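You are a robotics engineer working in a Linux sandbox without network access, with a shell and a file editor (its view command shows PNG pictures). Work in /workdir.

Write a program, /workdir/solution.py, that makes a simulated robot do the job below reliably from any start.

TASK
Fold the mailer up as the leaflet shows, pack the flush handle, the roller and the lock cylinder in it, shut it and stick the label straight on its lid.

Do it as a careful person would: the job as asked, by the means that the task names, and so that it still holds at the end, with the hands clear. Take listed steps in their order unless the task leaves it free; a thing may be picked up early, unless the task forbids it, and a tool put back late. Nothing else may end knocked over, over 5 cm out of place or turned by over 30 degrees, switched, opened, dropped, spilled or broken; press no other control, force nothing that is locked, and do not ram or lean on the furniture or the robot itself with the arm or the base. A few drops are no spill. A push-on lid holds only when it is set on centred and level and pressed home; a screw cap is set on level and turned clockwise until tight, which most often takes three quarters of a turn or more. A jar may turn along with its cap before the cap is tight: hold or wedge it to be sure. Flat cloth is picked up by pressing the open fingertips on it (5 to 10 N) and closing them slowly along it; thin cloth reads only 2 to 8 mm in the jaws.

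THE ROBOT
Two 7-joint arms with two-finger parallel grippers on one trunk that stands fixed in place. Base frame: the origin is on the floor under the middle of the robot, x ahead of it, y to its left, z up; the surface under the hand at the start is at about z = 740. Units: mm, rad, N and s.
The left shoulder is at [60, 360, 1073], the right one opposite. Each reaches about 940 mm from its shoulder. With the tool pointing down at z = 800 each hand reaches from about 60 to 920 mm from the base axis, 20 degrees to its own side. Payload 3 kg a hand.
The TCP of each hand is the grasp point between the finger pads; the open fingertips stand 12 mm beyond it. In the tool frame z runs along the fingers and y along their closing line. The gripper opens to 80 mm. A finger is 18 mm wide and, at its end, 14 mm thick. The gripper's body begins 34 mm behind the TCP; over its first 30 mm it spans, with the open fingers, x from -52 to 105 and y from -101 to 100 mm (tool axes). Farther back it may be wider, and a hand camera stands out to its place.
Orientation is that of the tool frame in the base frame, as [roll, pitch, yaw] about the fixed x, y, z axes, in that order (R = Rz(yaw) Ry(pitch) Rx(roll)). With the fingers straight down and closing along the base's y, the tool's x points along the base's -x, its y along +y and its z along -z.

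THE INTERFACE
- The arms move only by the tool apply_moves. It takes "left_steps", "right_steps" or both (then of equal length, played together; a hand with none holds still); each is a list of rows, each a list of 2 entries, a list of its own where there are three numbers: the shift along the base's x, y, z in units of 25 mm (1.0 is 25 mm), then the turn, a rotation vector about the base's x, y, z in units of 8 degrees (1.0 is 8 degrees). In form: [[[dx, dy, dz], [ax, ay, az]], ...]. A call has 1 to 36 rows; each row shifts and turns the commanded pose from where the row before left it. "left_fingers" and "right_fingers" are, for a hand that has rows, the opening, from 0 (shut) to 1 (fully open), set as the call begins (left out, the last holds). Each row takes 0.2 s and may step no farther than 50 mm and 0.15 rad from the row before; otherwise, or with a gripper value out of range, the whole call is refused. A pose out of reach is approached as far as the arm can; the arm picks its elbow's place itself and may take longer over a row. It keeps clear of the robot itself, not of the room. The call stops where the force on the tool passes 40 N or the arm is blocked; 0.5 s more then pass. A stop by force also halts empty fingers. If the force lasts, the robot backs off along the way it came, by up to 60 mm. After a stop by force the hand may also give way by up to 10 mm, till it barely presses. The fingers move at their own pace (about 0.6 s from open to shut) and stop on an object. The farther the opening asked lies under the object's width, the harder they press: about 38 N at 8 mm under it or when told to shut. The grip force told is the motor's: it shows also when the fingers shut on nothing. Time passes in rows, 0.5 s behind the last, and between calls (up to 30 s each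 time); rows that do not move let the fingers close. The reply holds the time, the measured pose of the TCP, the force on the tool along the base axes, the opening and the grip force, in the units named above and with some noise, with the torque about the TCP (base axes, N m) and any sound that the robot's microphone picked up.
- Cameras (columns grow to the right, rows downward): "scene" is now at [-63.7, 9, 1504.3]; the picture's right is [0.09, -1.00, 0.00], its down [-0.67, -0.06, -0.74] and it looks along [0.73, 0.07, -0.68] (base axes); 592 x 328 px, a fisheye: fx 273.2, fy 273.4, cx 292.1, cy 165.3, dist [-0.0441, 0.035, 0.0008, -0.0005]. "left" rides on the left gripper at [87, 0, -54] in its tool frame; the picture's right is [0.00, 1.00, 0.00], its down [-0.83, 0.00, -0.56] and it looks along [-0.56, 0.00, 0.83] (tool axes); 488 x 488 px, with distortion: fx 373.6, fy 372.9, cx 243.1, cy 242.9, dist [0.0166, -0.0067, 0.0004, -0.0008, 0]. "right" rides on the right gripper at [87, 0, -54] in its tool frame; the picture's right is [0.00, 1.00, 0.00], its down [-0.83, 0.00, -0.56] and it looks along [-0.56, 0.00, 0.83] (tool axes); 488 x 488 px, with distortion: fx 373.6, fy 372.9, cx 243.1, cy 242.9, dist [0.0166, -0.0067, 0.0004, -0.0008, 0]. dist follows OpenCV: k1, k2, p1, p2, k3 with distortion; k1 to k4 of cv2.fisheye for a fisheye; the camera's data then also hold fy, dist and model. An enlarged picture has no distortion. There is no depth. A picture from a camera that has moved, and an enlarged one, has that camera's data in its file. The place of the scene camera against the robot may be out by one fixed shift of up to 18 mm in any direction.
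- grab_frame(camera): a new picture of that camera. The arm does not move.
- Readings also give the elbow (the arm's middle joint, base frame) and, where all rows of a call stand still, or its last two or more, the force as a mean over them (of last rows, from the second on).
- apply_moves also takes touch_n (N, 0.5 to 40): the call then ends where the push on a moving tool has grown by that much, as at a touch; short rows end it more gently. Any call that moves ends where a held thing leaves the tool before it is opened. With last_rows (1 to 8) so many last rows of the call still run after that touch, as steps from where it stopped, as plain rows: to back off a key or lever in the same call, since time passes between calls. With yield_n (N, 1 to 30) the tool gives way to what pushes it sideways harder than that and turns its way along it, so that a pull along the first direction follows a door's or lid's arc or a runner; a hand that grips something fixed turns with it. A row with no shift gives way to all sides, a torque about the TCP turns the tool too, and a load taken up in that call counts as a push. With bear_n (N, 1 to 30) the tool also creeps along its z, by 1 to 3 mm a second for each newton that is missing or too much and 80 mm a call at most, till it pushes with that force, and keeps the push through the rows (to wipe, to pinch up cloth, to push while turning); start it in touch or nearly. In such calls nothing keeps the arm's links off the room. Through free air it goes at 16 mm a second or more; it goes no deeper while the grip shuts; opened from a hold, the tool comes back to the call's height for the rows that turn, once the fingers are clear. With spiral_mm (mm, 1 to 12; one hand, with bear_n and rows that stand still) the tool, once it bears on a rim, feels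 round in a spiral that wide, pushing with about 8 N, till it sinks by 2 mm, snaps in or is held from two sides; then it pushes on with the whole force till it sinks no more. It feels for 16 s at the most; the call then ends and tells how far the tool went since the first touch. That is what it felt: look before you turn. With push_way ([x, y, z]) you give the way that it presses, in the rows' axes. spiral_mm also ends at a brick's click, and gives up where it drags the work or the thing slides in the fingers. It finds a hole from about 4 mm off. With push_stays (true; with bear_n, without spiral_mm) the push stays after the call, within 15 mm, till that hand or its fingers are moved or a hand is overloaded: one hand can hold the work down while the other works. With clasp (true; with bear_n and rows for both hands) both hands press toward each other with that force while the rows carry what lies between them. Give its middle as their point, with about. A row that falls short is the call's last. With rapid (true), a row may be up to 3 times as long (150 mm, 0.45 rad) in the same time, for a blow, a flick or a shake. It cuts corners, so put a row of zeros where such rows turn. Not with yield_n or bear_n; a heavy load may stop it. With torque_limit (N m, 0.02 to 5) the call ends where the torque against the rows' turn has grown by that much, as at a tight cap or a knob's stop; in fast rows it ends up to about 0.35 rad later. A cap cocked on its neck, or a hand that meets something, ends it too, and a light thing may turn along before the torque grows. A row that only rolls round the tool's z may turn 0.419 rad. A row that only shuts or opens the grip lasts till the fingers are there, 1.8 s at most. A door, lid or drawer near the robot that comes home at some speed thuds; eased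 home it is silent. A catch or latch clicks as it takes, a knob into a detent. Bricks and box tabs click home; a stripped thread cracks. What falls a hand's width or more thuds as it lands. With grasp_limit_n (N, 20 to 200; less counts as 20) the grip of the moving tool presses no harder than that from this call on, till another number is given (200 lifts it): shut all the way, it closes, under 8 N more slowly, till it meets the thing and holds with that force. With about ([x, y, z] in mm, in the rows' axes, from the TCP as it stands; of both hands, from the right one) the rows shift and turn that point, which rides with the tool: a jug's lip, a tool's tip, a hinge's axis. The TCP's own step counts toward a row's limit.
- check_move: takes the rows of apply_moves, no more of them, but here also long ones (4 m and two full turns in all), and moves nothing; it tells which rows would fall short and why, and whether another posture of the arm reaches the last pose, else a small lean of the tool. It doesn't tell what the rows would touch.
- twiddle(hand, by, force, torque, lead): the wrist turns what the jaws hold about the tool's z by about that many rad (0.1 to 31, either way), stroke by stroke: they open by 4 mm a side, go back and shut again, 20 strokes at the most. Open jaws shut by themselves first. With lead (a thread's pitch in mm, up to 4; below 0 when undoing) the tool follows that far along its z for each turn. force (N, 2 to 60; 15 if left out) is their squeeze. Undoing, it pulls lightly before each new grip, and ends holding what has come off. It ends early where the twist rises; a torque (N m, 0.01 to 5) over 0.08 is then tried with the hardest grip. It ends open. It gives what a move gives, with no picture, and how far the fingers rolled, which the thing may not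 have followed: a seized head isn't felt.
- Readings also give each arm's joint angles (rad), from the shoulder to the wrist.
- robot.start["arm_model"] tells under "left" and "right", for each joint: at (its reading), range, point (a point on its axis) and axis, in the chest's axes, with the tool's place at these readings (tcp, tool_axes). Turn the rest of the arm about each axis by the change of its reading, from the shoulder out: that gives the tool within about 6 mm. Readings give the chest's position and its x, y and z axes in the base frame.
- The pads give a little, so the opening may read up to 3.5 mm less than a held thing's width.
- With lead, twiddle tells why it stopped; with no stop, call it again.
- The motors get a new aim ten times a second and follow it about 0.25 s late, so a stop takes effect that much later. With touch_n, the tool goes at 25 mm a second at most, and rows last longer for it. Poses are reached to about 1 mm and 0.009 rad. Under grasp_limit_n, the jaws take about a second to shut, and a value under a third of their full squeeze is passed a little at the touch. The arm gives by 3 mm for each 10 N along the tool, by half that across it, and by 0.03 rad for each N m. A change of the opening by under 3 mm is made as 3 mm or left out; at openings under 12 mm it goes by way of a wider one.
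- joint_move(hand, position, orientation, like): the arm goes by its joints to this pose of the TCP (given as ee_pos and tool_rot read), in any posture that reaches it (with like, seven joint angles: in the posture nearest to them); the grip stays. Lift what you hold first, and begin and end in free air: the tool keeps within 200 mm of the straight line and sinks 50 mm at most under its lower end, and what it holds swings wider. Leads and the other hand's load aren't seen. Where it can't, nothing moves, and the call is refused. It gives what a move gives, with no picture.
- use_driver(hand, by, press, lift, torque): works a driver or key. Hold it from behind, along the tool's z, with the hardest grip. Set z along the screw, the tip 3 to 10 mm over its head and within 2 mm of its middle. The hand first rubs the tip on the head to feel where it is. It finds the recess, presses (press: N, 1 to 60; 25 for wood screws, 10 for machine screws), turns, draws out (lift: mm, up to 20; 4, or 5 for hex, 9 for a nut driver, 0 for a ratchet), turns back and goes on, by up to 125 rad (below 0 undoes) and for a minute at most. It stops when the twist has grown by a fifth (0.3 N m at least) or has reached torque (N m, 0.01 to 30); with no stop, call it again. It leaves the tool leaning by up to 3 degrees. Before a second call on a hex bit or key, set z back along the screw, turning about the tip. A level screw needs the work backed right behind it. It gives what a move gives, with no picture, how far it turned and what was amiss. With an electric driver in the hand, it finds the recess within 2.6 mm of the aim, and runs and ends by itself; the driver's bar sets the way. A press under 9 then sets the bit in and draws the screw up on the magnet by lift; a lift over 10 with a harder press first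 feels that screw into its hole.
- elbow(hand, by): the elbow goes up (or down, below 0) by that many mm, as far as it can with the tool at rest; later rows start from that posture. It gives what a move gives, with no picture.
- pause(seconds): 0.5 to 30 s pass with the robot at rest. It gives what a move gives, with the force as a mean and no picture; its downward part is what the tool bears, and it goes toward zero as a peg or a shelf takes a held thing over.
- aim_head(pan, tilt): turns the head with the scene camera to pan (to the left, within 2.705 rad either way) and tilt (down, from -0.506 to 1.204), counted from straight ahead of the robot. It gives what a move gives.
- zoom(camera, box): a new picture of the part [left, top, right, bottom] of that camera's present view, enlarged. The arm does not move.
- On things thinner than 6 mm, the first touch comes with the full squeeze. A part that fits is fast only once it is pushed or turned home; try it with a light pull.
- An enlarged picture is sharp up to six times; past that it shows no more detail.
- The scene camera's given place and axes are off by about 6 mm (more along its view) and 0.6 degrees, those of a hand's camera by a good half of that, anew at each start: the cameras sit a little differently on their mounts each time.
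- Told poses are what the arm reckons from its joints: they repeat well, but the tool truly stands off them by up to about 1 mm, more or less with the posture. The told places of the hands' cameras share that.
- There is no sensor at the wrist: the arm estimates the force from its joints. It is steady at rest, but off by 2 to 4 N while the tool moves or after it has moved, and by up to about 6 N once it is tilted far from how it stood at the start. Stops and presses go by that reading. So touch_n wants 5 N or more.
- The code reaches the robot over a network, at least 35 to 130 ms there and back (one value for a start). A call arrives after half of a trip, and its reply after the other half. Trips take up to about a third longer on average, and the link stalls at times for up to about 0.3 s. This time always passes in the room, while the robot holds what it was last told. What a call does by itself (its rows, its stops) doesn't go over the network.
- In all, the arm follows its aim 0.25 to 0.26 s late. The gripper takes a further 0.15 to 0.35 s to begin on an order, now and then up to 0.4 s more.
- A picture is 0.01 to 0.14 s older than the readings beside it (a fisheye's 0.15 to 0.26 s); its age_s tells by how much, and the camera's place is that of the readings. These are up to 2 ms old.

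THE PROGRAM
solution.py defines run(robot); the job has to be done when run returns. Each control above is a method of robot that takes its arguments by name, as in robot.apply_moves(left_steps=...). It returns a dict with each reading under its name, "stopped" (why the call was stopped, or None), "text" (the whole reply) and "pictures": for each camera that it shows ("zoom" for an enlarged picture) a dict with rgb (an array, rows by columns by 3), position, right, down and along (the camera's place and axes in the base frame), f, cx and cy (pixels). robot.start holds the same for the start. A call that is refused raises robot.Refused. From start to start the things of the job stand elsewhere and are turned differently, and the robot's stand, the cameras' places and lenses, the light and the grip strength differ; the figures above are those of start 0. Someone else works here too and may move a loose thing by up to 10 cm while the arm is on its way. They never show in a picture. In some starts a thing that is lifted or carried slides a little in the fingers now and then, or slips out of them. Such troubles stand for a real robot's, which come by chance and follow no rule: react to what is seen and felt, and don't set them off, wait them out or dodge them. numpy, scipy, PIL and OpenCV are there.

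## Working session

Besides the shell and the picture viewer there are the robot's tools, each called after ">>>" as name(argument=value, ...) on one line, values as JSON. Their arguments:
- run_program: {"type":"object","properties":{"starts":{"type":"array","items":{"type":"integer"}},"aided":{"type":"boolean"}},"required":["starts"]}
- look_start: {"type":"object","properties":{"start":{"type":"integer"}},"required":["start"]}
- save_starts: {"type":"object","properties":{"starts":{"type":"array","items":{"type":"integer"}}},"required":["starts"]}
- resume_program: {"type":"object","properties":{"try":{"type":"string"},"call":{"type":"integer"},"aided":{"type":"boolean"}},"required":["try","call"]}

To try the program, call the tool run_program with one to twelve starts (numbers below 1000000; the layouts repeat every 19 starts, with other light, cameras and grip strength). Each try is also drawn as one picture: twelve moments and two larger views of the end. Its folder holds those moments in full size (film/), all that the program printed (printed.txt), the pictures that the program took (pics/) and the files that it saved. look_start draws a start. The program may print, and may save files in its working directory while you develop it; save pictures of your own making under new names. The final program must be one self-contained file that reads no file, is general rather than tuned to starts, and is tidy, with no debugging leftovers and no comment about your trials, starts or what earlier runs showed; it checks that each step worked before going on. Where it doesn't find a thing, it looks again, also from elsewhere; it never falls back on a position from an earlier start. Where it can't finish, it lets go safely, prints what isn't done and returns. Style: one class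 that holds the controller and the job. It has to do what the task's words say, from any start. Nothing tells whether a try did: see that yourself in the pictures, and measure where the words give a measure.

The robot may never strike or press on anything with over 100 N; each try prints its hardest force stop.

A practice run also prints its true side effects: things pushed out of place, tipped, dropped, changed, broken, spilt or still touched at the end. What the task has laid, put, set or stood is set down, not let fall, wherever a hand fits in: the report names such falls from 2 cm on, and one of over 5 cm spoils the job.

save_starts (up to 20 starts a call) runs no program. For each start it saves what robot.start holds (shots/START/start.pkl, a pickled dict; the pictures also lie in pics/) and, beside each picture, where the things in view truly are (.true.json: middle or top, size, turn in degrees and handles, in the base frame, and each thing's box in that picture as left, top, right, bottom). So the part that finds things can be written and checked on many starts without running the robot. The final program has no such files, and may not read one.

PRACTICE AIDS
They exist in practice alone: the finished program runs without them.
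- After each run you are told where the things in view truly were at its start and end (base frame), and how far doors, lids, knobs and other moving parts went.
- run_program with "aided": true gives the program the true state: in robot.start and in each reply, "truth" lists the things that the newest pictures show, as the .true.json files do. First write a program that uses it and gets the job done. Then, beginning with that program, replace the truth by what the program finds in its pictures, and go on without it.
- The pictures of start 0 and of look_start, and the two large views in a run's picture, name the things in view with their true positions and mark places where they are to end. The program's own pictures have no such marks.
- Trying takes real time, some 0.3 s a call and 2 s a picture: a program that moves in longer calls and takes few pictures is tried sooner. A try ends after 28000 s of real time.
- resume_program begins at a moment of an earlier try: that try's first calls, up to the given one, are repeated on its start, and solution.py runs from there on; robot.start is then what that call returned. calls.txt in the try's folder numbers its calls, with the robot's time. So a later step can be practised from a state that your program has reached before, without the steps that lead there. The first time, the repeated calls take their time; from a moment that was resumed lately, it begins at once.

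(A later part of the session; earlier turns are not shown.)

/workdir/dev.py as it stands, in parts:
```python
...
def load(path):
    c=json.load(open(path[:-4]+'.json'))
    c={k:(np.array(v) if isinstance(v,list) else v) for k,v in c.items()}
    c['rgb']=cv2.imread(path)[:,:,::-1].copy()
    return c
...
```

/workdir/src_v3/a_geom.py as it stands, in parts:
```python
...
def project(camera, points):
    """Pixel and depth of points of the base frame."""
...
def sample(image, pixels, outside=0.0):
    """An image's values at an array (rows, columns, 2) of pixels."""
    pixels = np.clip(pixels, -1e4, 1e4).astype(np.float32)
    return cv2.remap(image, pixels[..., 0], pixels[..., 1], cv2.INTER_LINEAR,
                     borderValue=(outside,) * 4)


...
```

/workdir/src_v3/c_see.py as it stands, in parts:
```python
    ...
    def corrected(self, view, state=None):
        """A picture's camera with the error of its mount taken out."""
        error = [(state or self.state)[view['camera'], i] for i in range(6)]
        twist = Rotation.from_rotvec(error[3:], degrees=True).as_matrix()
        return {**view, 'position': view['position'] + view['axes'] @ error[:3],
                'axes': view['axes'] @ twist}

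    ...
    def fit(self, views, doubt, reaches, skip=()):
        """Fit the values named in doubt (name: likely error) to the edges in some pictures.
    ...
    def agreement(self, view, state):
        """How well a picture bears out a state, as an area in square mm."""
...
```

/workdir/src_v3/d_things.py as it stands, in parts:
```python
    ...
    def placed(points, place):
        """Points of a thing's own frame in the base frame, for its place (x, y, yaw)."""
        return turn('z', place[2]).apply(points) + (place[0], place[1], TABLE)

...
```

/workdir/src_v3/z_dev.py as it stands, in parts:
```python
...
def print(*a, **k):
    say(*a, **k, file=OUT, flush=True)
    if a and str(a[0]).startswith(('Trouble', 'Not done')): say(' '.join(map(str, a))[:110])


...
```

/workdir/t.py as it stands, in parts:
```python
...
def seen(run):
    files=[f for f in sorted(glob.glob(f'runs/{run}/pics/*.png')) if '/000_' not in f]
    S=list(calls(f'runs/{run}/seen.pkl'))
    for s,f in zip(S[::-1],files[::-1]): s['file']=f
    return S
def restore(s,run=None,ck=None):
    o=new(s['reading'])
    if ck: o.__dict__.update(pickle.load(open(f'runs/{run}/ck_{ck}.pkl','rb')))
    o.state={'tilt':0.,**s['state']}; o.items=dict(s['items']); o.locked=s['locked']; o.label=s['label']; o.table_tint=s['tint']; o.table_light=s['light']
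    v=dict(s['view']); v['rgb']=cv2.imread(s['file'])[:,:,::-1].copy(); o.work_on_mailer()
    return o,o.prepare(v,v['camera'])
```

View /workdir/v/a.png

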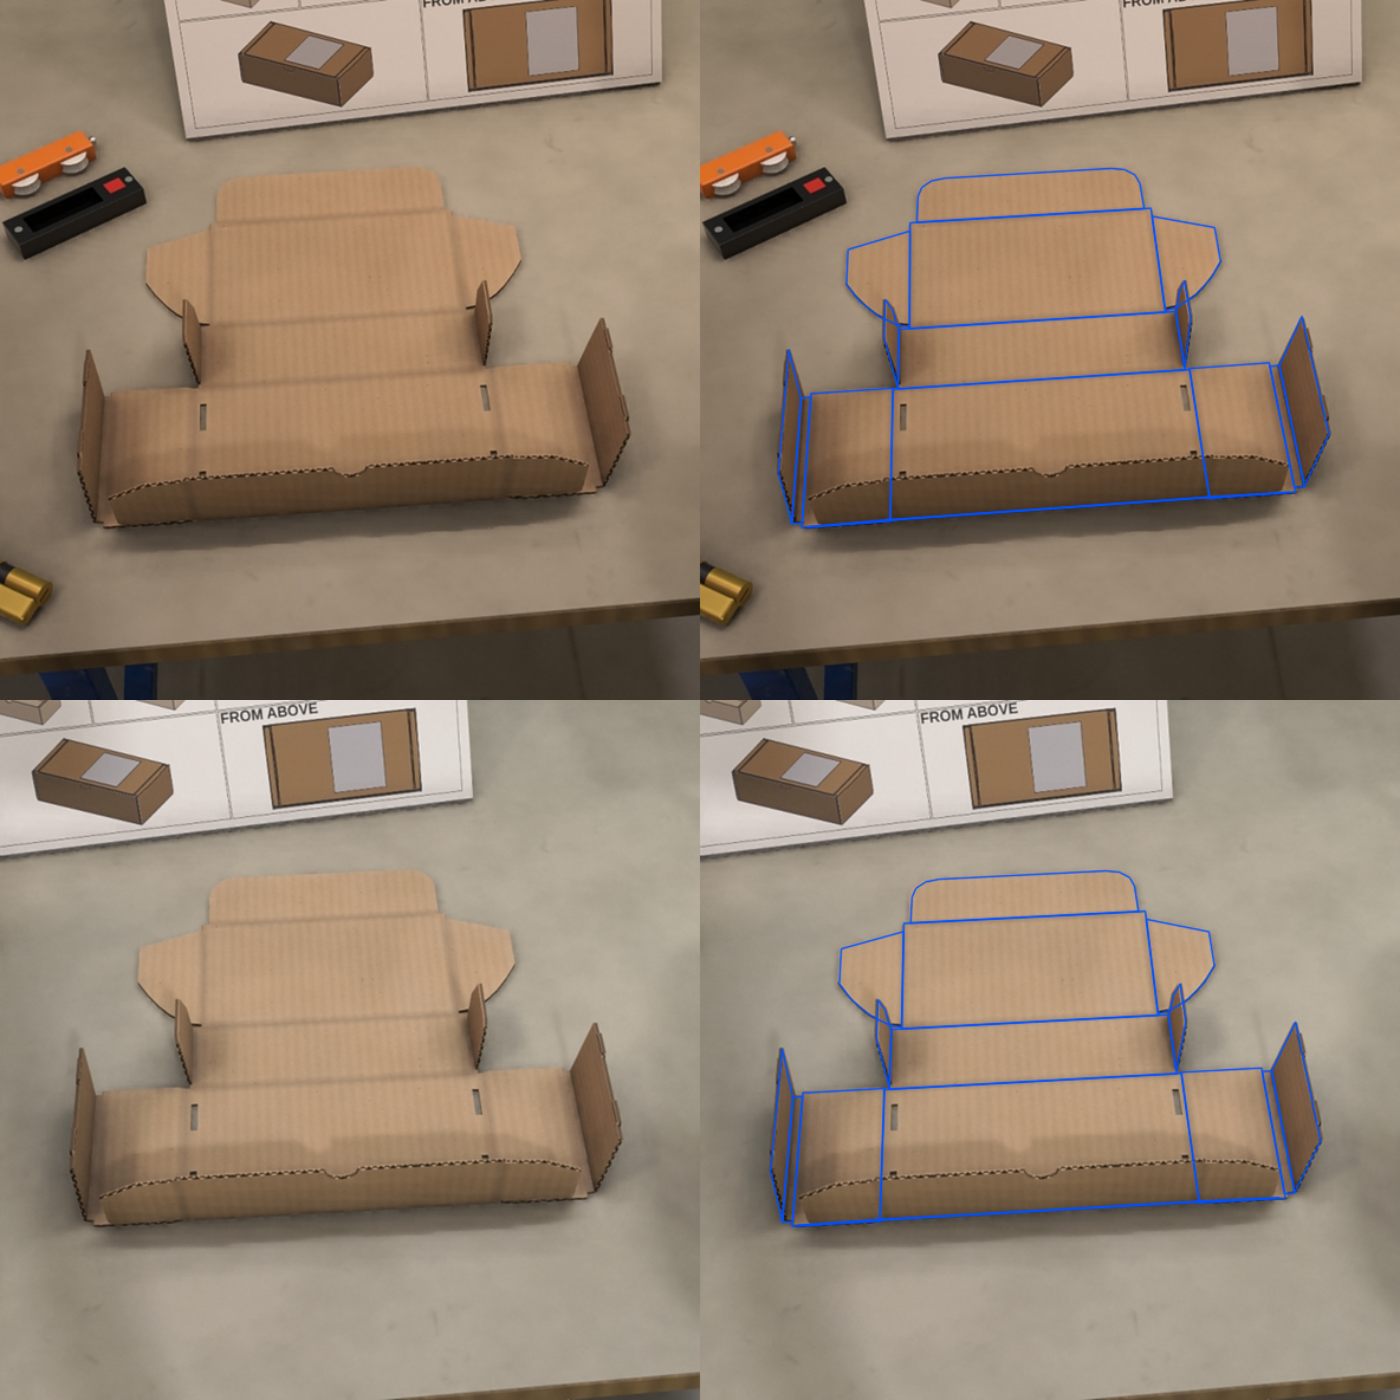

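```bash
cd /workdir; sed -n '/def cardness/,/def edge_errors/p' src/c_see.py | head -130; python3 - <<'E'
from t import *
for s,n in ((21,215),(22,232),(21,237),(24,None)):
  if n is None: n=pickle.load(open(f'runs/091_start{s}/ck_09.pkl','rb'))['n']
  x=[x for x in seen(f'091_start{s}') if x['view']['n']==n][0]
  o,v=restore(x); o.fit([v],{'x':5,'y':5,'yaw':2},(10,5),{'front','left front ear','right front ear'})
  print(s,[(a,round(o.agreement(v,{**o.state,'front':a}))) for a in (45,51,54,57,60,63,72,78,80,81,82,83,84,85,86,87,90)])
E
```

```text
    def cardness(self, view):
        """1 where a picture has the colour of card, 0 for the table's, else not a number."""
        if 'card' not in view:
            tint = view['chroma'][..., :2] - self.table_tint[view['camera']]
            level = (tint @ CARD_TINT / (CARD_TINT @ CARD_TINT)).astype(np.float32)
            vivid = cv2.morphologyEx(np.uint8(level > 2.8), cv2.MORPH_OPEN, np.ones((5, 5)))
            unknown = view['hidden'] | (cv2.dilate(vivid, np.ones((7, 7))) > 0)
            view['card'] = np.where(unknown, np.nan, np.clip(level, 0, 1)).astype(np.float32)
        return view['card']

    def from_above(self, view, image, grid, height=0.0, outside=0.0):
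        """An image as it falls on the points (rows, columns, 2) of a level plane."""
        points = np.dstack([grid, np.full(grid.shape[:2], TABLE + height)])
        pixels, depth = project(self.corrected(view), points)
        pixels[depth < 10] = -10
        return sample(image, pixels, outside)

    def learn_tint(self, view):
        """Take the table's colour in this camera from the two commonest colours on it."""
        colours = self.from_above(view, view['chroma'], MAP, outside=np.nan)
        seen = self.from_above(view, np.uint8(~view['hidden']), MAP) > 0
        colours = colours[seen & np.isfinite(colours).all(-1)]
        bins = np.arange(-0.3, 0.6, 0.01)
        counts = cv2.GaussianBlur(np.histogram2d(*colours[:, :2].T, [bins, bins])[0], (0, 0), 1.2)
        both = counts * np.roll(counts, -np.round(CARD_TINT / 0.01).astype(int), (0, 1))
        tint = bins[list(np.unravel_index(both.argmax(), both.shape))] + 0.005
        table = colours[np.linalg.norm(colours[:, :2] - tint, axis=1) < 0.03]
        self.table_tint[view['camera']] = np.median(table[:, :2], 0)
        self.table_light[view['camera']] = np.median(table[:, 2])

    # ---- the mailer in pictures

    def mailer_points(self):
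        frames = panel_frames(self.state)
        return np.concatenate([panel_points(frames, name, panel[3]) for name, panel in PANELS.items()])

    @staticmethod
    def silhouette(camera, frames):
        mask = np.zeros(camera['rgb'].shape[:2], np.uint8)
        for name, panel in PANELS.items():
            faces = [panel_points(frames, name, panel[3], face) for face in (-1, 1)]
            pixels, depth = project(camera, np.concatenate(faces))
            if depth.min() > 10:
                fill(mask, pixels, convex=True)
        return mask

    def learn_backdrop(self, view):
        """Note what looks like card or its cuts, but isn't, in an enlarged picture of the head's."""
        mailer = cv2.dilate(self.silhouette(self.corrected(view), panel_frames(self.state)), np.ones((15, 15)))
        lookalike = ((self.cardness(view) > 0.5) | (self.darkness(view) > 0.2)) & (mailer == 0)
        self.backdrop = cv2.dilate(np.uint8(lookalike), np.ones((3, 3))), homography(view)

    def mailer_picture(self, margin=35):
        view = self.picture('scene', self.mailer_points()[:, None] + corners((-margin, -margin, 0), (margin, margin, 0)))
        if self.backdrop:
            mask, to_pixels = self.backdrop
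            view['hidden'] |= cv2.warpPerspective(mask, homography(view) @ np.linalg.inv(to_pixels),
                                                  view['hidden'].shape[::-1]) > 0
        return view

    def search_mailer(self, view, yaws):
        """Find the mailer anywhere on the table; returns whether it was found."""
        card = np.nan_to_num(2 * self.from_above(view, self.cardness(view), MAP, outside=np.nan) - 1)
        half = 100
        card = np.pad(card, half).astype(np.float32)
        eye = self.corrected(view)['position']
        best = (-np.inf, None, None)
        for yaw in yaws:
            frames = panel_frames({**self.state, 'yaw': yaw})
            shape = np.zeros((2 * half + 1,) * 2, np.uint8)
            for name, panel in PANELS.items():
                points = panel_points(frames, name, panel[3]) - eye
                points = eye + points * (TABLE - eye[2]) / points[:, 2:]
                fill(shape, (points[:, 1::-1] - (self.state['y'], self.state['x'])) / CELL + half)
            rim = cv2.dilate(shape, np.ones((7, 7))) - shape
            template = (shape.astype(np.float32) - rim) / float(shape.sum() + rim.sum())
            _, score, _, (column, row) = cv2.minMaxLoc(cv2.matchTemplate(card, template, cv2.TM_CCORR))
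            if score > best[0]:
                best = (score, MAP[row, column], yaw)
        if best[0] > 0.3:
            self.state.update(x=float(best[1][0]), y=float(best[1][1]), yaw=wrap(best[2]))
        return best[0] > 0.5

    def darkness(self, view):
        """How much each pixel lies on a thin dark line, as the card's flutes are where cut."""
        if 'dark' not in view:
            dip = cv2.morphologyEx(view['chroma'][..., 2], cv2.MORPH_BLACKHAT, np.ones((9, 9)))
            dip = cv2.GaussianBlur(np.clip((dip - 0.08) / 0.4, 0, 1), (0, 0), 1)
            view['dark'] = np.where(view['hidden'], np.nan, dip).astype(np.float32)
        return view['dark']

    @staticmethod
    def flutes_in_sight(eye, frames):
        """Which rim points lie on cuts across the flutes that face the eye, unhidden by any panel."""
        points = rim_points(frames)
        rays = eye - points
        facing = ((rim_points(frames, 0, RIM_OUTS) - points) * rays).sum(1) / np.linalg.norm(rays, axis=1)
        rows = np.flatnonzero(CUT & (np.abs(RIM_OUTS[:, 1]) > 0.6) & (facing > 0.4))
        for name, (rot, shift) in frames.items():
            start, ray = (points[rows] - shift) @ rot, rays[rows] @ rot
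            share = -start[:, 2] / (ray[:, 2] + 1e-9)
            hit = (start + share[:, None] * ray)[:, :2]
            rows = rows[~((share > 0.004) & inside(PANELS[name][3], hit, -2))]
        return rows

    def match_edges(self, view, state, reach, skip):
        """Pair points of the mailer's silhouette and of its dark cuts with such edges near them."""
        camera, frames = self.corrected(view, state), panel_frames(state)
        (inner, depth), (outer, _), (ahead, _) = (
            project(camera, rim_points(frames, *values)) for values in ((1,), (-1,), (1, RIM_OUTS[:, ::-1] * (1, -1))))
        across = (ahead - inner)[:, ::-1] * (1, -1)
        across /= np.linalg.norm(across, axis=1, keepdims=True) + 1e-9
        rows, normal = np.tile(np.arange(len(inner)), 2), np.concatenate([across, -across])
        face = np.where(((inner - outer)[rows] * normal).sum(1) > 0, 1, -1)
        pixel = np.where(face[:, None] > 0, inner[rows], outer[rows])
        beyond = sample(self.silhouette(camera, frames), pixel[:, None] + normal[:, None] * vec(2.5, 4.5)[:, None], 1)
        cuts = self.flutes_in_sight(camera['position'], frames) if view['camera'] == 'scene' else rows[:0]
        keep = (beyond.max(1) == 0) & (depth[rows] > 30)
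        rows, normal, face, pixel = (np.concatenate([values[keep], more]) for values, more in (
            (rows, cuts), (normal, across[cuts]), (face, 0 * cuts), (pixel, (inner + outer)[cuts] / 2)))
        if not len(rows):
            return None
        scale = camera['f'] / depth[rows]
        span = int(np.ceil(reach * np.median(scale))) + 1
        offsets = np.arange(-span, span + 1.0)
        line = pixel[:, None] + normal[:, None] * offsets[:, None]
        fall = sum(weight * sign * sample(self.cardness(view), line - normal[:, None] * sign * k, np.nan)
                   for k, weight in ((1, 0.4), (2, 0.4), (3, 0.2)) for sign in (1, -1))
        along = normal[:, None, ::-1] * (1, -1) * scale[:, None, None]
        dark = sum(sample(self.darkness(view), line + along * k, np.nan) for k in (-2.5, 0, 2.5)) / 2
21 [(45, 62427), (51, 64125), (54, 65651), (57, 68474), (60, 66632), (63, 66619), (72, 66643), (78, 66739), (80, 66957), (81, 67692), (82, 68550), (83, 68584), (84, 67834), (85, 67132), (86, 66899), (87, 66857), (90, 66742)]
22 [(45, 62834), (51, 63775), (54, 65094), (57, 66827), (60, 65318), (63, 65310), (72, 65331), (78, 65475), (80, 65633), (81, 66219), (82, 67178), (83, 67391), (84, 66709), (85, 65894), (86, 65585), (87, 65525), (90, 65423)]
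21 [(45, 62973), (51, 64693), (54, 66200), (57, 68793), (60, 67042), (63, 67032), (72, 67055), (78, 67209), (80, 67335), (81, 67748), (82, 68717), (83, 69183), (84, 68815), (85, 67990), (86, 67545), (87, 67403), (90, 67266)]
24 [(45, 61842), (51, 62868), (54, 64581), (57, 65899), (60, 64588), (63, 64585), (72, 64607), (78, 64713), (80, 64745), (81, 64982), (82, 65796), (83, 66701), (84, 66765), (85, 65913), (86, 65115), (87, 64842), (90, 64698)]
```

```bash
cd /workdir; cat b5.py; python3 - <<'E'
from t import *
for run in sorted(glob.glob('runs/09[01]_start*')):
    run=run[5:]; out=[]
    for s in seen(run):
        if s['view']['camera']=='left' and 'locate' in s['where'] and 'roller' in s['truth']:
            t=s['truth']['roller']
            if t['tilt']>5: continue
            o,v=restore(s)
            P=project(o.corrected(v),o.placed([(u,w,17) for u in np.linspace(-30,30,13) for w in (-3,0,3)],(*t['centre'][:2],t['yaw'])))[0]
            if P.min()<5 or P.max()>480: continue
            c=sample(v['chroma'],P[None])[0][:,:2]-o.table_tint['left']
            out.append(np.percentile(c,35,axis=0))
            if len(out)>4: break
    if out: print(run,np.min(out,0),np.max(out,0))
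E
```

```text
from t import *
import collections
res=collections.defaultdict(list); bad=[]
for run in sys.argv[1:]:
  for k in sorted(glob.glob(f'runs/{run}_start*')):
    r=k[5:]; ck=sorted(glob.glob(k+'/ck_*.pkl'))[-1].split('ck_')[1][:-4]; cnt=collections.Counter()
    for S in seen(r):
        w=S['where']; cam=S['view']['camera']
        if not(('locate' in w and cam=='left') or 'in_tray' in w or 'table_picture' in w) or S['label'] is None: continue
        o,v=restore(S,r,ck)
        for name in ITEMS:
            t=S['truth'].get(name)
            if not t: continue
            c=vec(*t['centre']); tray=c[2]>749.5
            if tray or 'in_tray' in w: continue
            if cam=='left' and not tray and np.linalg.norm(c[:2]-S['reading']['left_ee_pos'][:2])>40: continue
            key=(name,cam,tray); cnt[key]+=1
            if cnt[key]>(5 if cam=='left' and not tray else 1): continue
            o.items.setdefault(name,vec(*c[:2],0))
            p=o.find_item(v,name,np.linalg.norm(MAP-c[:2],axis=-1)<130 if not tray else np.linalg.norm(MAP-o.mailer_place()[:2],axis=-1)<70)
            e=None if p is None else np.r_[turn('z',-t['yaw']).apply([*(p[:2]-c[:2]),0])[:2],wrap(p[2]-t['yaw'],180)]
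            res[key].append(e)
            if e is None or np.abs(e).max()>6: bad.append((S['file'],name,e))
for k,v in sorted(res.items()):
    e=np.array([x for x in v if x is not None]).reshape(-1,3); print(k,len(v),'none',len(v)-len(e),'rms',np.sqrt((e**2).mean(0)),'max',np.abs(e).max(0) if len(e) else '')
for b in bad: print(b)
for k,v in sorted(res.items()):
    if k[1]=='left': print(k,np.array([x[1] for x in v if x is not None]).round())
090_start0 [0.29 0.11] [0.56 0.52]
090_start1 [0.52 0.66] [0.52 0.66]
090_start10 [0.51 0.3 ] [0.57 0.37]
090_start11 [0.47 0.35] [0.56 0.42]
090_start2 [0.51 0.3 ] [0.57 0.44]
090_start3 [0.31 0.11] [0.55 0.54]
090_start5 [0.53 0.47] [0.57 0.55]
090_start6 [-0.02 -0.09] [0.57 0.63]
090_start7 [0.5  0.37] [0.58 0.61]
090_start8 [0.55 0.48] [0.58 0.55]
090_start9 [0.42 0.26] [0.57 0.59]
091_start19 [0.54 0.45] [0.55 0.48]
091_start20 [0.42 0.37] [0.54 0.46]
091_start21 [0.51 0.35] [0.55 0.68]
091_start22 [0.54 0.41] [0.6  0.68]
091_start23 [0.53 0.4 ] [0.57 0.47]
091_start24 [0.35 0.32] [0.58 0.54]
091_start26 [0.56 0.58] [0.59 0.64]
091_start28 [0.51 0.37] [0.58 0.62]
091_start29 [0.43 0.21] [0.44 0.21]
091_start31 [0.52 0.41] [0.61 0.68]
091_start32 [0.53 0.41] [0.55 0.46]
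091_start34 [0.49 0.34] [0.54 0.42]
```

```bash
cd /workdir && ls && wc -l src/* && cat src/g_finish.py
```

```text
b1.py
b2.py
b3.py
b4.py
b5.py
b6.py
b7.py
b8.py
b9.py
build.py
c1.py
c2.py
c3.py
c4.py
crop.py
dev.py
ed.py
edges.json
exp.py
ik.py
lg.sh
lib0.py
lib1.py
lk.py
mock.py
model.py
mont.py
ms.sh
o1.txt
o2.txt
off.py
opt1.py
pics
runs
shots
solution.py
src
src_v1
src_v2
src_v3
start0
t.py
t1.py
t2.py
t3.py
t4.py
t5.py
t6.py
t7.py
v
   300 src/a_geom.py
   271 src/b_ctl.py
   270 src/c_see.py
   152 src/d_things.py
   368 src/e_open.py
   284 src/f_fold.py
   310 src/g_finish.py
   177 src/z_dev.py
  2132 total

    # ---- the lid's flaps

    @staticmethod
    def on_lid(lid, pose):
        """A pose given in the lid's frame: from its crease, y runs along it and z inward."""
        rot = turn('x', 90 + lid)
        return LID_CREASE + rot.apply(pose[0]), rot * pose[1]

    def lid_angle(self):
        return self.state['lid'] + self.state['back'] - 90

    def hold_tray(self, hand):
        """Hold the front wall; once a wing is folded, the hand stays upright to be clear of it."""
        self.hold_front(hand, *((45, 52, 0) if self.state['left wing'] > 45 else ()))

    def fold_tuck(self):
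        """Bend the tuck flap inward and the lid back, so that the hand stays nearly upright."""
        def pose(lid, tuck):
            along, side = vec(0, cos(tuck), sin(tuck)), vec(-1, 0, 0)
            rot = axes(-cos(20) * along - sin(20) * side, cos(20) * side - sin(20) * along)
            return self.on_lid(lid, (vec(-35, 109.5, 0) + 36 * along, rot))

        start, bent, rest = (self.lid_angle(), self.state['tuck']), (-92, 115), (-54, 68)
        self.hold_tray('right')
        self.overbend('left', [pose(*angles) for angles in np.linspace(start, bent, 13)],
                      [pose(*angles) for angles in np.linspace(bent, rest, 5)[1:]], 50, 40, 55)
        self.state.update(lid=rest[0], tuck=rest[1])
        self.let_go('right', 24)

    def fold_wing(self, hand):
        """Sweep a wing of the lid inward with the shut fingertips."""
        s, lid = SIDE[hand], self.lid_angle()
        rot = turn('z', s * 10) * turn('y', s * 45) * ACROSS

        def pose(angle, radius=40):
            corner = np.interp(angle, (120, 145), (14, -14))
            point = (s * (97 + radius * cos(angle) + 1.5 * sin(angle)), 58, radius * sin(angle) - 1.5 * cos(angle))
            return self.on_lid(lid, at(point, rot, (0, s * corner, 12)))

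        sweep = [pose(angle) for angle in np.linspace(0, 154, 18)]
        self.hold_tray(OTHER[hand])
        self.travel({hand: [back(pose(-12, 70), 60), *sweep]}, {hand: 0})
        self.move({hand: [back(pose(-12, 70), 10), pose(-12, 42)]}, step=20)
        self.move({hand: sweep}, step=8, wait=50)
        self.state[f'{hand} wing'] = 88
        self.move({hand: [*(pose(angle) for angle in np.linspace(154, 75, 6)[1:]), back(pose(75), 70)]})
        self.let_go(OTHER[hand], 24)

    # ---- packing

    def in_tray(self, name):
        """Whether the left hand's camera shows a good part of an item in the tray."""
        view = self.view_from('left', (0, 0, 0), turn('x', -22) * ACROSS, 300)
        floor = self.placed(lattice((-100, -52), (100, 52), 2), self.mailer_place())[None, :, :2]
        area = 4 * self.from_above(view, self.looks_like(view, name) * ~view['hidden'], floor, 12).sum()
        return area > 0.3 * ITEMS[name][0] * ITEMS[name][1]

    def pack(self, name):
        """Carry an item low over the table to the tray's side, and from there over its wall."""
        point, rot, opening, nudge = BERTHS[name]
        upright = axes([0, 0, -1], rot.apply([1, 0, 0]))
        beside = at((-215, -10, 35), upright)
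        over = [at((-185, -25, 85), upright), at((point[0], -40, 85), rot), at((*point[:2], 75), rot)]

        def fetch(pose):
            x, y, _ = pose[0]
            x = min(x, -235) if y > -100 else x
            halfway = self.route('left', pose, beside, 0)[2][1]
            return [at((x, y, 35), pose[1]), at(((x - 235) / 2, y / 2, 35), halfway), beside]

        if name in self.fetched and self.in_tray(name):
            return
        if self.cramped(name):
            self.set_aside(name)
        self.pick(name, lambda pose: [*fetch(pose), *over, at(point, rot)])
        self.fetched.add(name)
        self.carry(fetch(self.taken))
        if not self.unmoved():
            raise Trouble('the mailer has been moved')
        self.carry(over)
        self.set_down(at(point, rot))
        self.move({'left': shifted(self.now('left'), dy=nudge)}, step=8, strict=False)
        self.move(jaws={'left': opening}, wait=3, loose=True)
        self.move({'left': [at((point[0], -10, 85), rot), at((point[0], -35, 120), upright)]}, step=15, loose=True)
        if not self.in_tray(name):
            raise Trouble(f'the {name} is not in the tray')

    # ---- shutting

    def raise_lid(self):
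        """Push the lid upright from behind while the other hand holds the tray."""
        holder = self.far_hand()
        hand, s = OTHER[holder], -SIDE[holder]
        start, rot = self.lid_angle(), turn('x', -30) * turn('y', s * 12) * ALONG[hand]

        def pose(lid, gap=0):
            deep = np.interp(lid, (-36, -28), (8, 0))
            point, _ = self.on_lid(lid, (vec(s * 45, 101.5 + deep, -1.5 - gap), rot))
            return at(point, rot, (0, s * 14, 12 - deep))

        push = [pose(lid) for lid in np.linspace(start, 5, 12)]
        self.hold_tray(holder)
        self.travel({hand: [back(pose(start, 14), 70), *push]}, {hand: 0})
        self.move({hand: pose(start, 14)}, step=20)
        self.move({hand: push}, step=10, wait=40)
        self.state.update(lid=-15, tuck=60)
        self.move({hand: [*(pose(lid) for lid in np.linspace(5, -27, 4)[1:]), back(pose(-27), 70)]})
        self.let_go(holder, 24, 32)
        self.move({holder: shifted(self.now(holder), -s * 50, -25)})

    def shut_lid(self):
        """Lead the tuck in behind the front wall and press the lid home.

        The hand sits astride the lid's far crease, one fingertip on the tuck and one on the
        lid. The tuck is bent no more than it must be: its spring is what keeps the lid shut.
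        """
        hand = OTHER[self.far_hand()]
        s, lid = SIDE[hand], self.lid_angle()

        def astride(lid, tuck, reach):
            point = vec(s * 20, 109.5 + reach * cos(tuck) + 1.5 * sin(tuck), reach * sin(tuck) - 1.5 * cos(tuck))
            rot = turn('x', max(lid - np.degrees(np.arccos((point[2] + 1.5) / 70)), -40)) * ALONG[hand]
            return at(self.on_lid(lid, (point, rot))[0], rot, (0, s * 35, 12))

        def pressing(lid, pitch, dz=0):
            rot = turn('x', pitch) * ALONG[hand]
            return shifted(at(self.on_lid(lid, (vec(s * 20, 37, -1.5), rot))[0], rot, (0, -s * 40, 12)), dz=dz)

        if lid < 66:
            way = [(lid, self.state['tuck'] - 10, 40), (np.clip(lid + 3, 12, 66), 100, 40),
                   (np.clip(lid + 5, 30, 66), 114, 40), (66, 114, 40), (77, 108, 24)]
            path = [astride(*values) for ends in zip(way, way[1:]) for values in np.linspace(*ends, 9)[1:]]
            self.approach({hand: [back(astride(*way[0]), 45), *path[::4], pressing(91, -10)]}, {hand: 70})
            self.move({hand: astride(*way[0])}, step=20)
            self.state['lid'] = 40
            self.move({hand: path}, step=8, loose=True)
        else:
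            self.approach({hand: [pressing(79, 2, 40), pressing(91, -10)]}, {hand: 80})
        self.move({hand: pressing(79, 2)}, {hand: 80}, step=4, wait=2, loose=True)
        self.move({hand: [pressing(83, -10), pressing(91, -10, -3)]}, step=4, wait=50, loose=True)
        self.state.update({'lid': 90, 'tuck': 90, 'left wing': 90, 'right wing': 90})
        self.move({hand: shifted(self.now(hand), dz=60)}, step=10, loose=True)

    # ---- the label

    @staticmethod
    def slanted(rise, hold):
        """A hand that comes at the label from the front, by so many degrees over the level."""
        swing, side = hold
        toward, right = vec(0, -cos(rise), sin(rise)), vec(1, 0, 0)
        return axes(-cos(swing) * toward - sin(swing) * right, side * (cos(swing) * right - sin(swing) * toward))

    def laying(self, hold, height, opening=0):
        """The pose that has the lower fingertip at a height over the lid as the label is laid."""
        rot = self.slanted(52, hold)
        return at((14, -35.8 + 0.33 * height, 60.5 + height), rot, (0, opening / 2 * np.sign(-rot.apply([0, 1, 0])[2]), 12))

    def peel_label(self):
        """Pinch the end of the label that sticks out of the feeder, and peel it up."""
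        def path(rise, hold):
            grip = at((0, -22.5 - 11 * cos(rise), LABEL_HEIGHT + 11 * sin(rise)), self.slanted(rise, hold))
            peel = [shifted(grip, 0, dy, dz) for dy, dz in ((1, 12), (6, 30), (18, 55), (32, 90))]
            return [self.seen_from(self.label, pose) for pose in (back(grip, 50), grip, *peel)]

        self.seek_label()
        later = {hold: self.best_ease('right', [self.laying(hold, 110), shifted(self.laying(hold, 18), dy=-40)])
                 for hold in HOLDS}
        ways = sorted(itertools.product((38, 48, 58), HOLDS),
                      key=lambda way: way[0] / 200 - min(self.best_ease('right', path(*way)), later[way[1]]))
        for rise, hold in ways[:5]:
            if self.suit('right', path(rise, hold)):
                break
        else:
            raise Trouble('the label is out of reach')
        ready, grip, *peel = path(rise, hold)
        self.travel({'right': [ready, grip, *peel]}, {'right': 46})
        self.move({'right': grip}, step=10, wait=1)
        self.move(jaws={'right': 0}, wait=4)
        self.hold = hold
        self.move({'right': peel}, step=6)

    def lay_label(self):
        """Set the label's far edge on the lid, and roll the rest down after it."""
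        pose = partial(self.laying, self.hold)
        self.travel({'right': [pose(110), shifted(pose(18), dy=-40)]})
        self.move({'right': pose(75)}, step=10, wait=5)
        self.hold = None
        for height in (62, 45, 30, 18):
            self.move({'right': pose(height)}, step=5, wait=1, loose=True)
        self.move({'right': pose(18, 16)}, {'right': 16}, wait=3, loose=True)
        self.move({'right': shifted(self.now('right'), dy=-14)}, step=3, loose=True)
        self.move({'right': shifted(self.now('right'), dy=-25)}, step=5, loose=True)
        self.move({'right': shifted(self.now('right'), dz=50)})

    def label_on_lid(self):
        """The label's place on the lid, or None."""
        lid = np.zeros(MAP.shape[:2], np.uint8)
        self.paint(lid, self.placed(corners((-80, -40, 0), (80, 40, 0)), self.mailer_place()))
        self.park(*HANDS)
        return self.find_label(self.mailer_picture(), LID_CREASE[2], lid)

    def put_label_on(self):
        if self.hold is None:
            if self.label_on_lid() is not None:
                return
            self.peel_label()
            self.look()
        self.lay_label()
        if self.label_on_lid() is None:
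            raise Trouble('the label is not on the lid')

    def press_label(self):
        """Dab the label down from its far end to its near one."""
        place = self.label_on_lid()
        if place is None:
            raise Trouble('the label is not on the lid')
        x, y, _ = self.seen_from(place, (vec(0, 0, 0), ACROSS))[0]
        dabs = [at((x, y + dy, 57.5 + 0.03 * dy + up), ACROSS) for dy in (36, 18, 0, -18, -36) for up in (9, 0, 0, 9)]
        self.approach({'right': [shifted(dabs[0], dz=25), *dabs]}, {'right': 24})
        self.move({'right': dabs}, step=5)

    # ---- the job

    def steps(self):
        """Each step's name and action, and the least angles that creases must have after it."""
        return [
            ('finding the blank', self.survey, {}),
            ('making room', self.make_room, {}),
            *((f'creasing the {hand} inner wall', partial(self.raise_flap, hand, 'inner'), {f'{hand} inner': 70})
              for hand in HANDS[::-1]),
            ('creasing the front wall', self.rock_forward, {'front': 36}),
            *((f'folding the {hand} back ear', partial(self.raise_flap, hand, 'back ear'), {f'{hand} back ear': 72})
              for hand in HANDS[::-1]),
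            ('raising the front wall', self.bend_front_wall, {'front': 64}),
            ('standing the front wall upright', self.crank_front_wall,
             {'front': 79, 'left front ear': -40, 'right front ear': -40}),
            *((f'folding the {hand} front ear', partial(self.fold_front_ear, hand), {f'{hand} front ear': 62})
              for hand in HANDS),
            ('rolling up the right side', self.fold_right_side,
             {'tilt': -5, 'back': 75, 'right outer': 75, 'right top': 65}),
            ('rolling up the left side', self.fold_left_side, {'left outer': 75, 'left top': 65}),
            ('folding the tuck', self.fold_tuck, {'lid': -75, 'tuck': 52}),
            *((f'folding the {hand} wing', partial(self.fold_wing, hand), {f'{hand} wing': 74}) for hand in HANDS),
            *((f'packing the {name}', partial(self.pack, name), {}) for name in ITEMS),
            ('raising the lid', self.raise_lid, {'lid': -32, 'tuck': 40}),
            ('shutting the lid', self.shut_lid, {'lid': 82}),
            ('sticking the label on', self.put_label_on, {}),
            ('pressing the label down', self.press_label, {}),
        ]

    def review(self, goals):
        """Look at the mailer with the hands out of the way; returns the creases that fall short."""
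        self.park(*HANDS)
        more = []
        if 'lid' in goals:
            lean = np.interp(self.state['lid'], (40, 80), (21, 36))
            more = [self.view_from('left', (0, 30, 70), turn('y', -lean) * ALONG['left'], 340)]
            self.park('left')
        self.look([name for name in goals if name not in self.locked], more)
        return [name for name, angle in goals.items() if self.state[name] < angle]

    def get_clear(self):
        """Put back an item that is carried, let go of the mailer, and park the hands."""
        self.settle(*HANDS)
        taken, self.taken = self.taken, None
        if taken and self.opening('left') > 10:
            low = self.now('left')[0][0] < -200
            with suppress(Trouble):
                self.carry(self.route('left', self.now('left'), shifted(taken, dz=30), 30 if low else None))
                self.set_down(taken)
        hands = [hand for hand in HANDS if not self.parked(hand) and (hand == 'left' or self.hold is None)]
        self.move(jaws={hand: np.clip(self.opening(hand) + 16, 28, 80) for hand in hands if self.grips(hand)},
                  wait=2, strict=False, loose=True)
        for hand in hands:
            if self.now(hand)[0][2] < self.mailer_points()[:, 2].max() - TABLE + 25:
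                self.move({hand: back(self.now(hand), 50)}, step=15, strict=False, loose=True)
        self.park(*HANDS)

    def attempt(self, name, action, goals):
        """Do a step, and again if it did not work; returns whether it is done."""
        for again in range(4):
            try:
                if again:
                    self.get_clear()
                    if self.backdrop and not self.review(goals) and goals:
                        return True
                action()
                short = self.review(goals)
                if not short:
                    return True
                print(f'Trouble in {name}: not folded far enough: {", ".join(short)}')
            except (Trouble, self.robot.Refused) as trouble:
                print(f'Trouble in {name}: {trouble}')
        return False

    def run(self):
        steps = self.steps()
        while steps and self.attempt(*steps[0]):
            steps.pop(0)
        if steps:
            self.hold = None
            with suppress(Trouble, self.robot.Refused):
                self.get_clear()
                self.move(jaws=dict.fromkeys(HANDS, 40), wait=2, loose=True)
            print('Not done:', ', '.join(name for name, _, _ in steps))


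def run(robot):
    MailerJob(robot).run()
```

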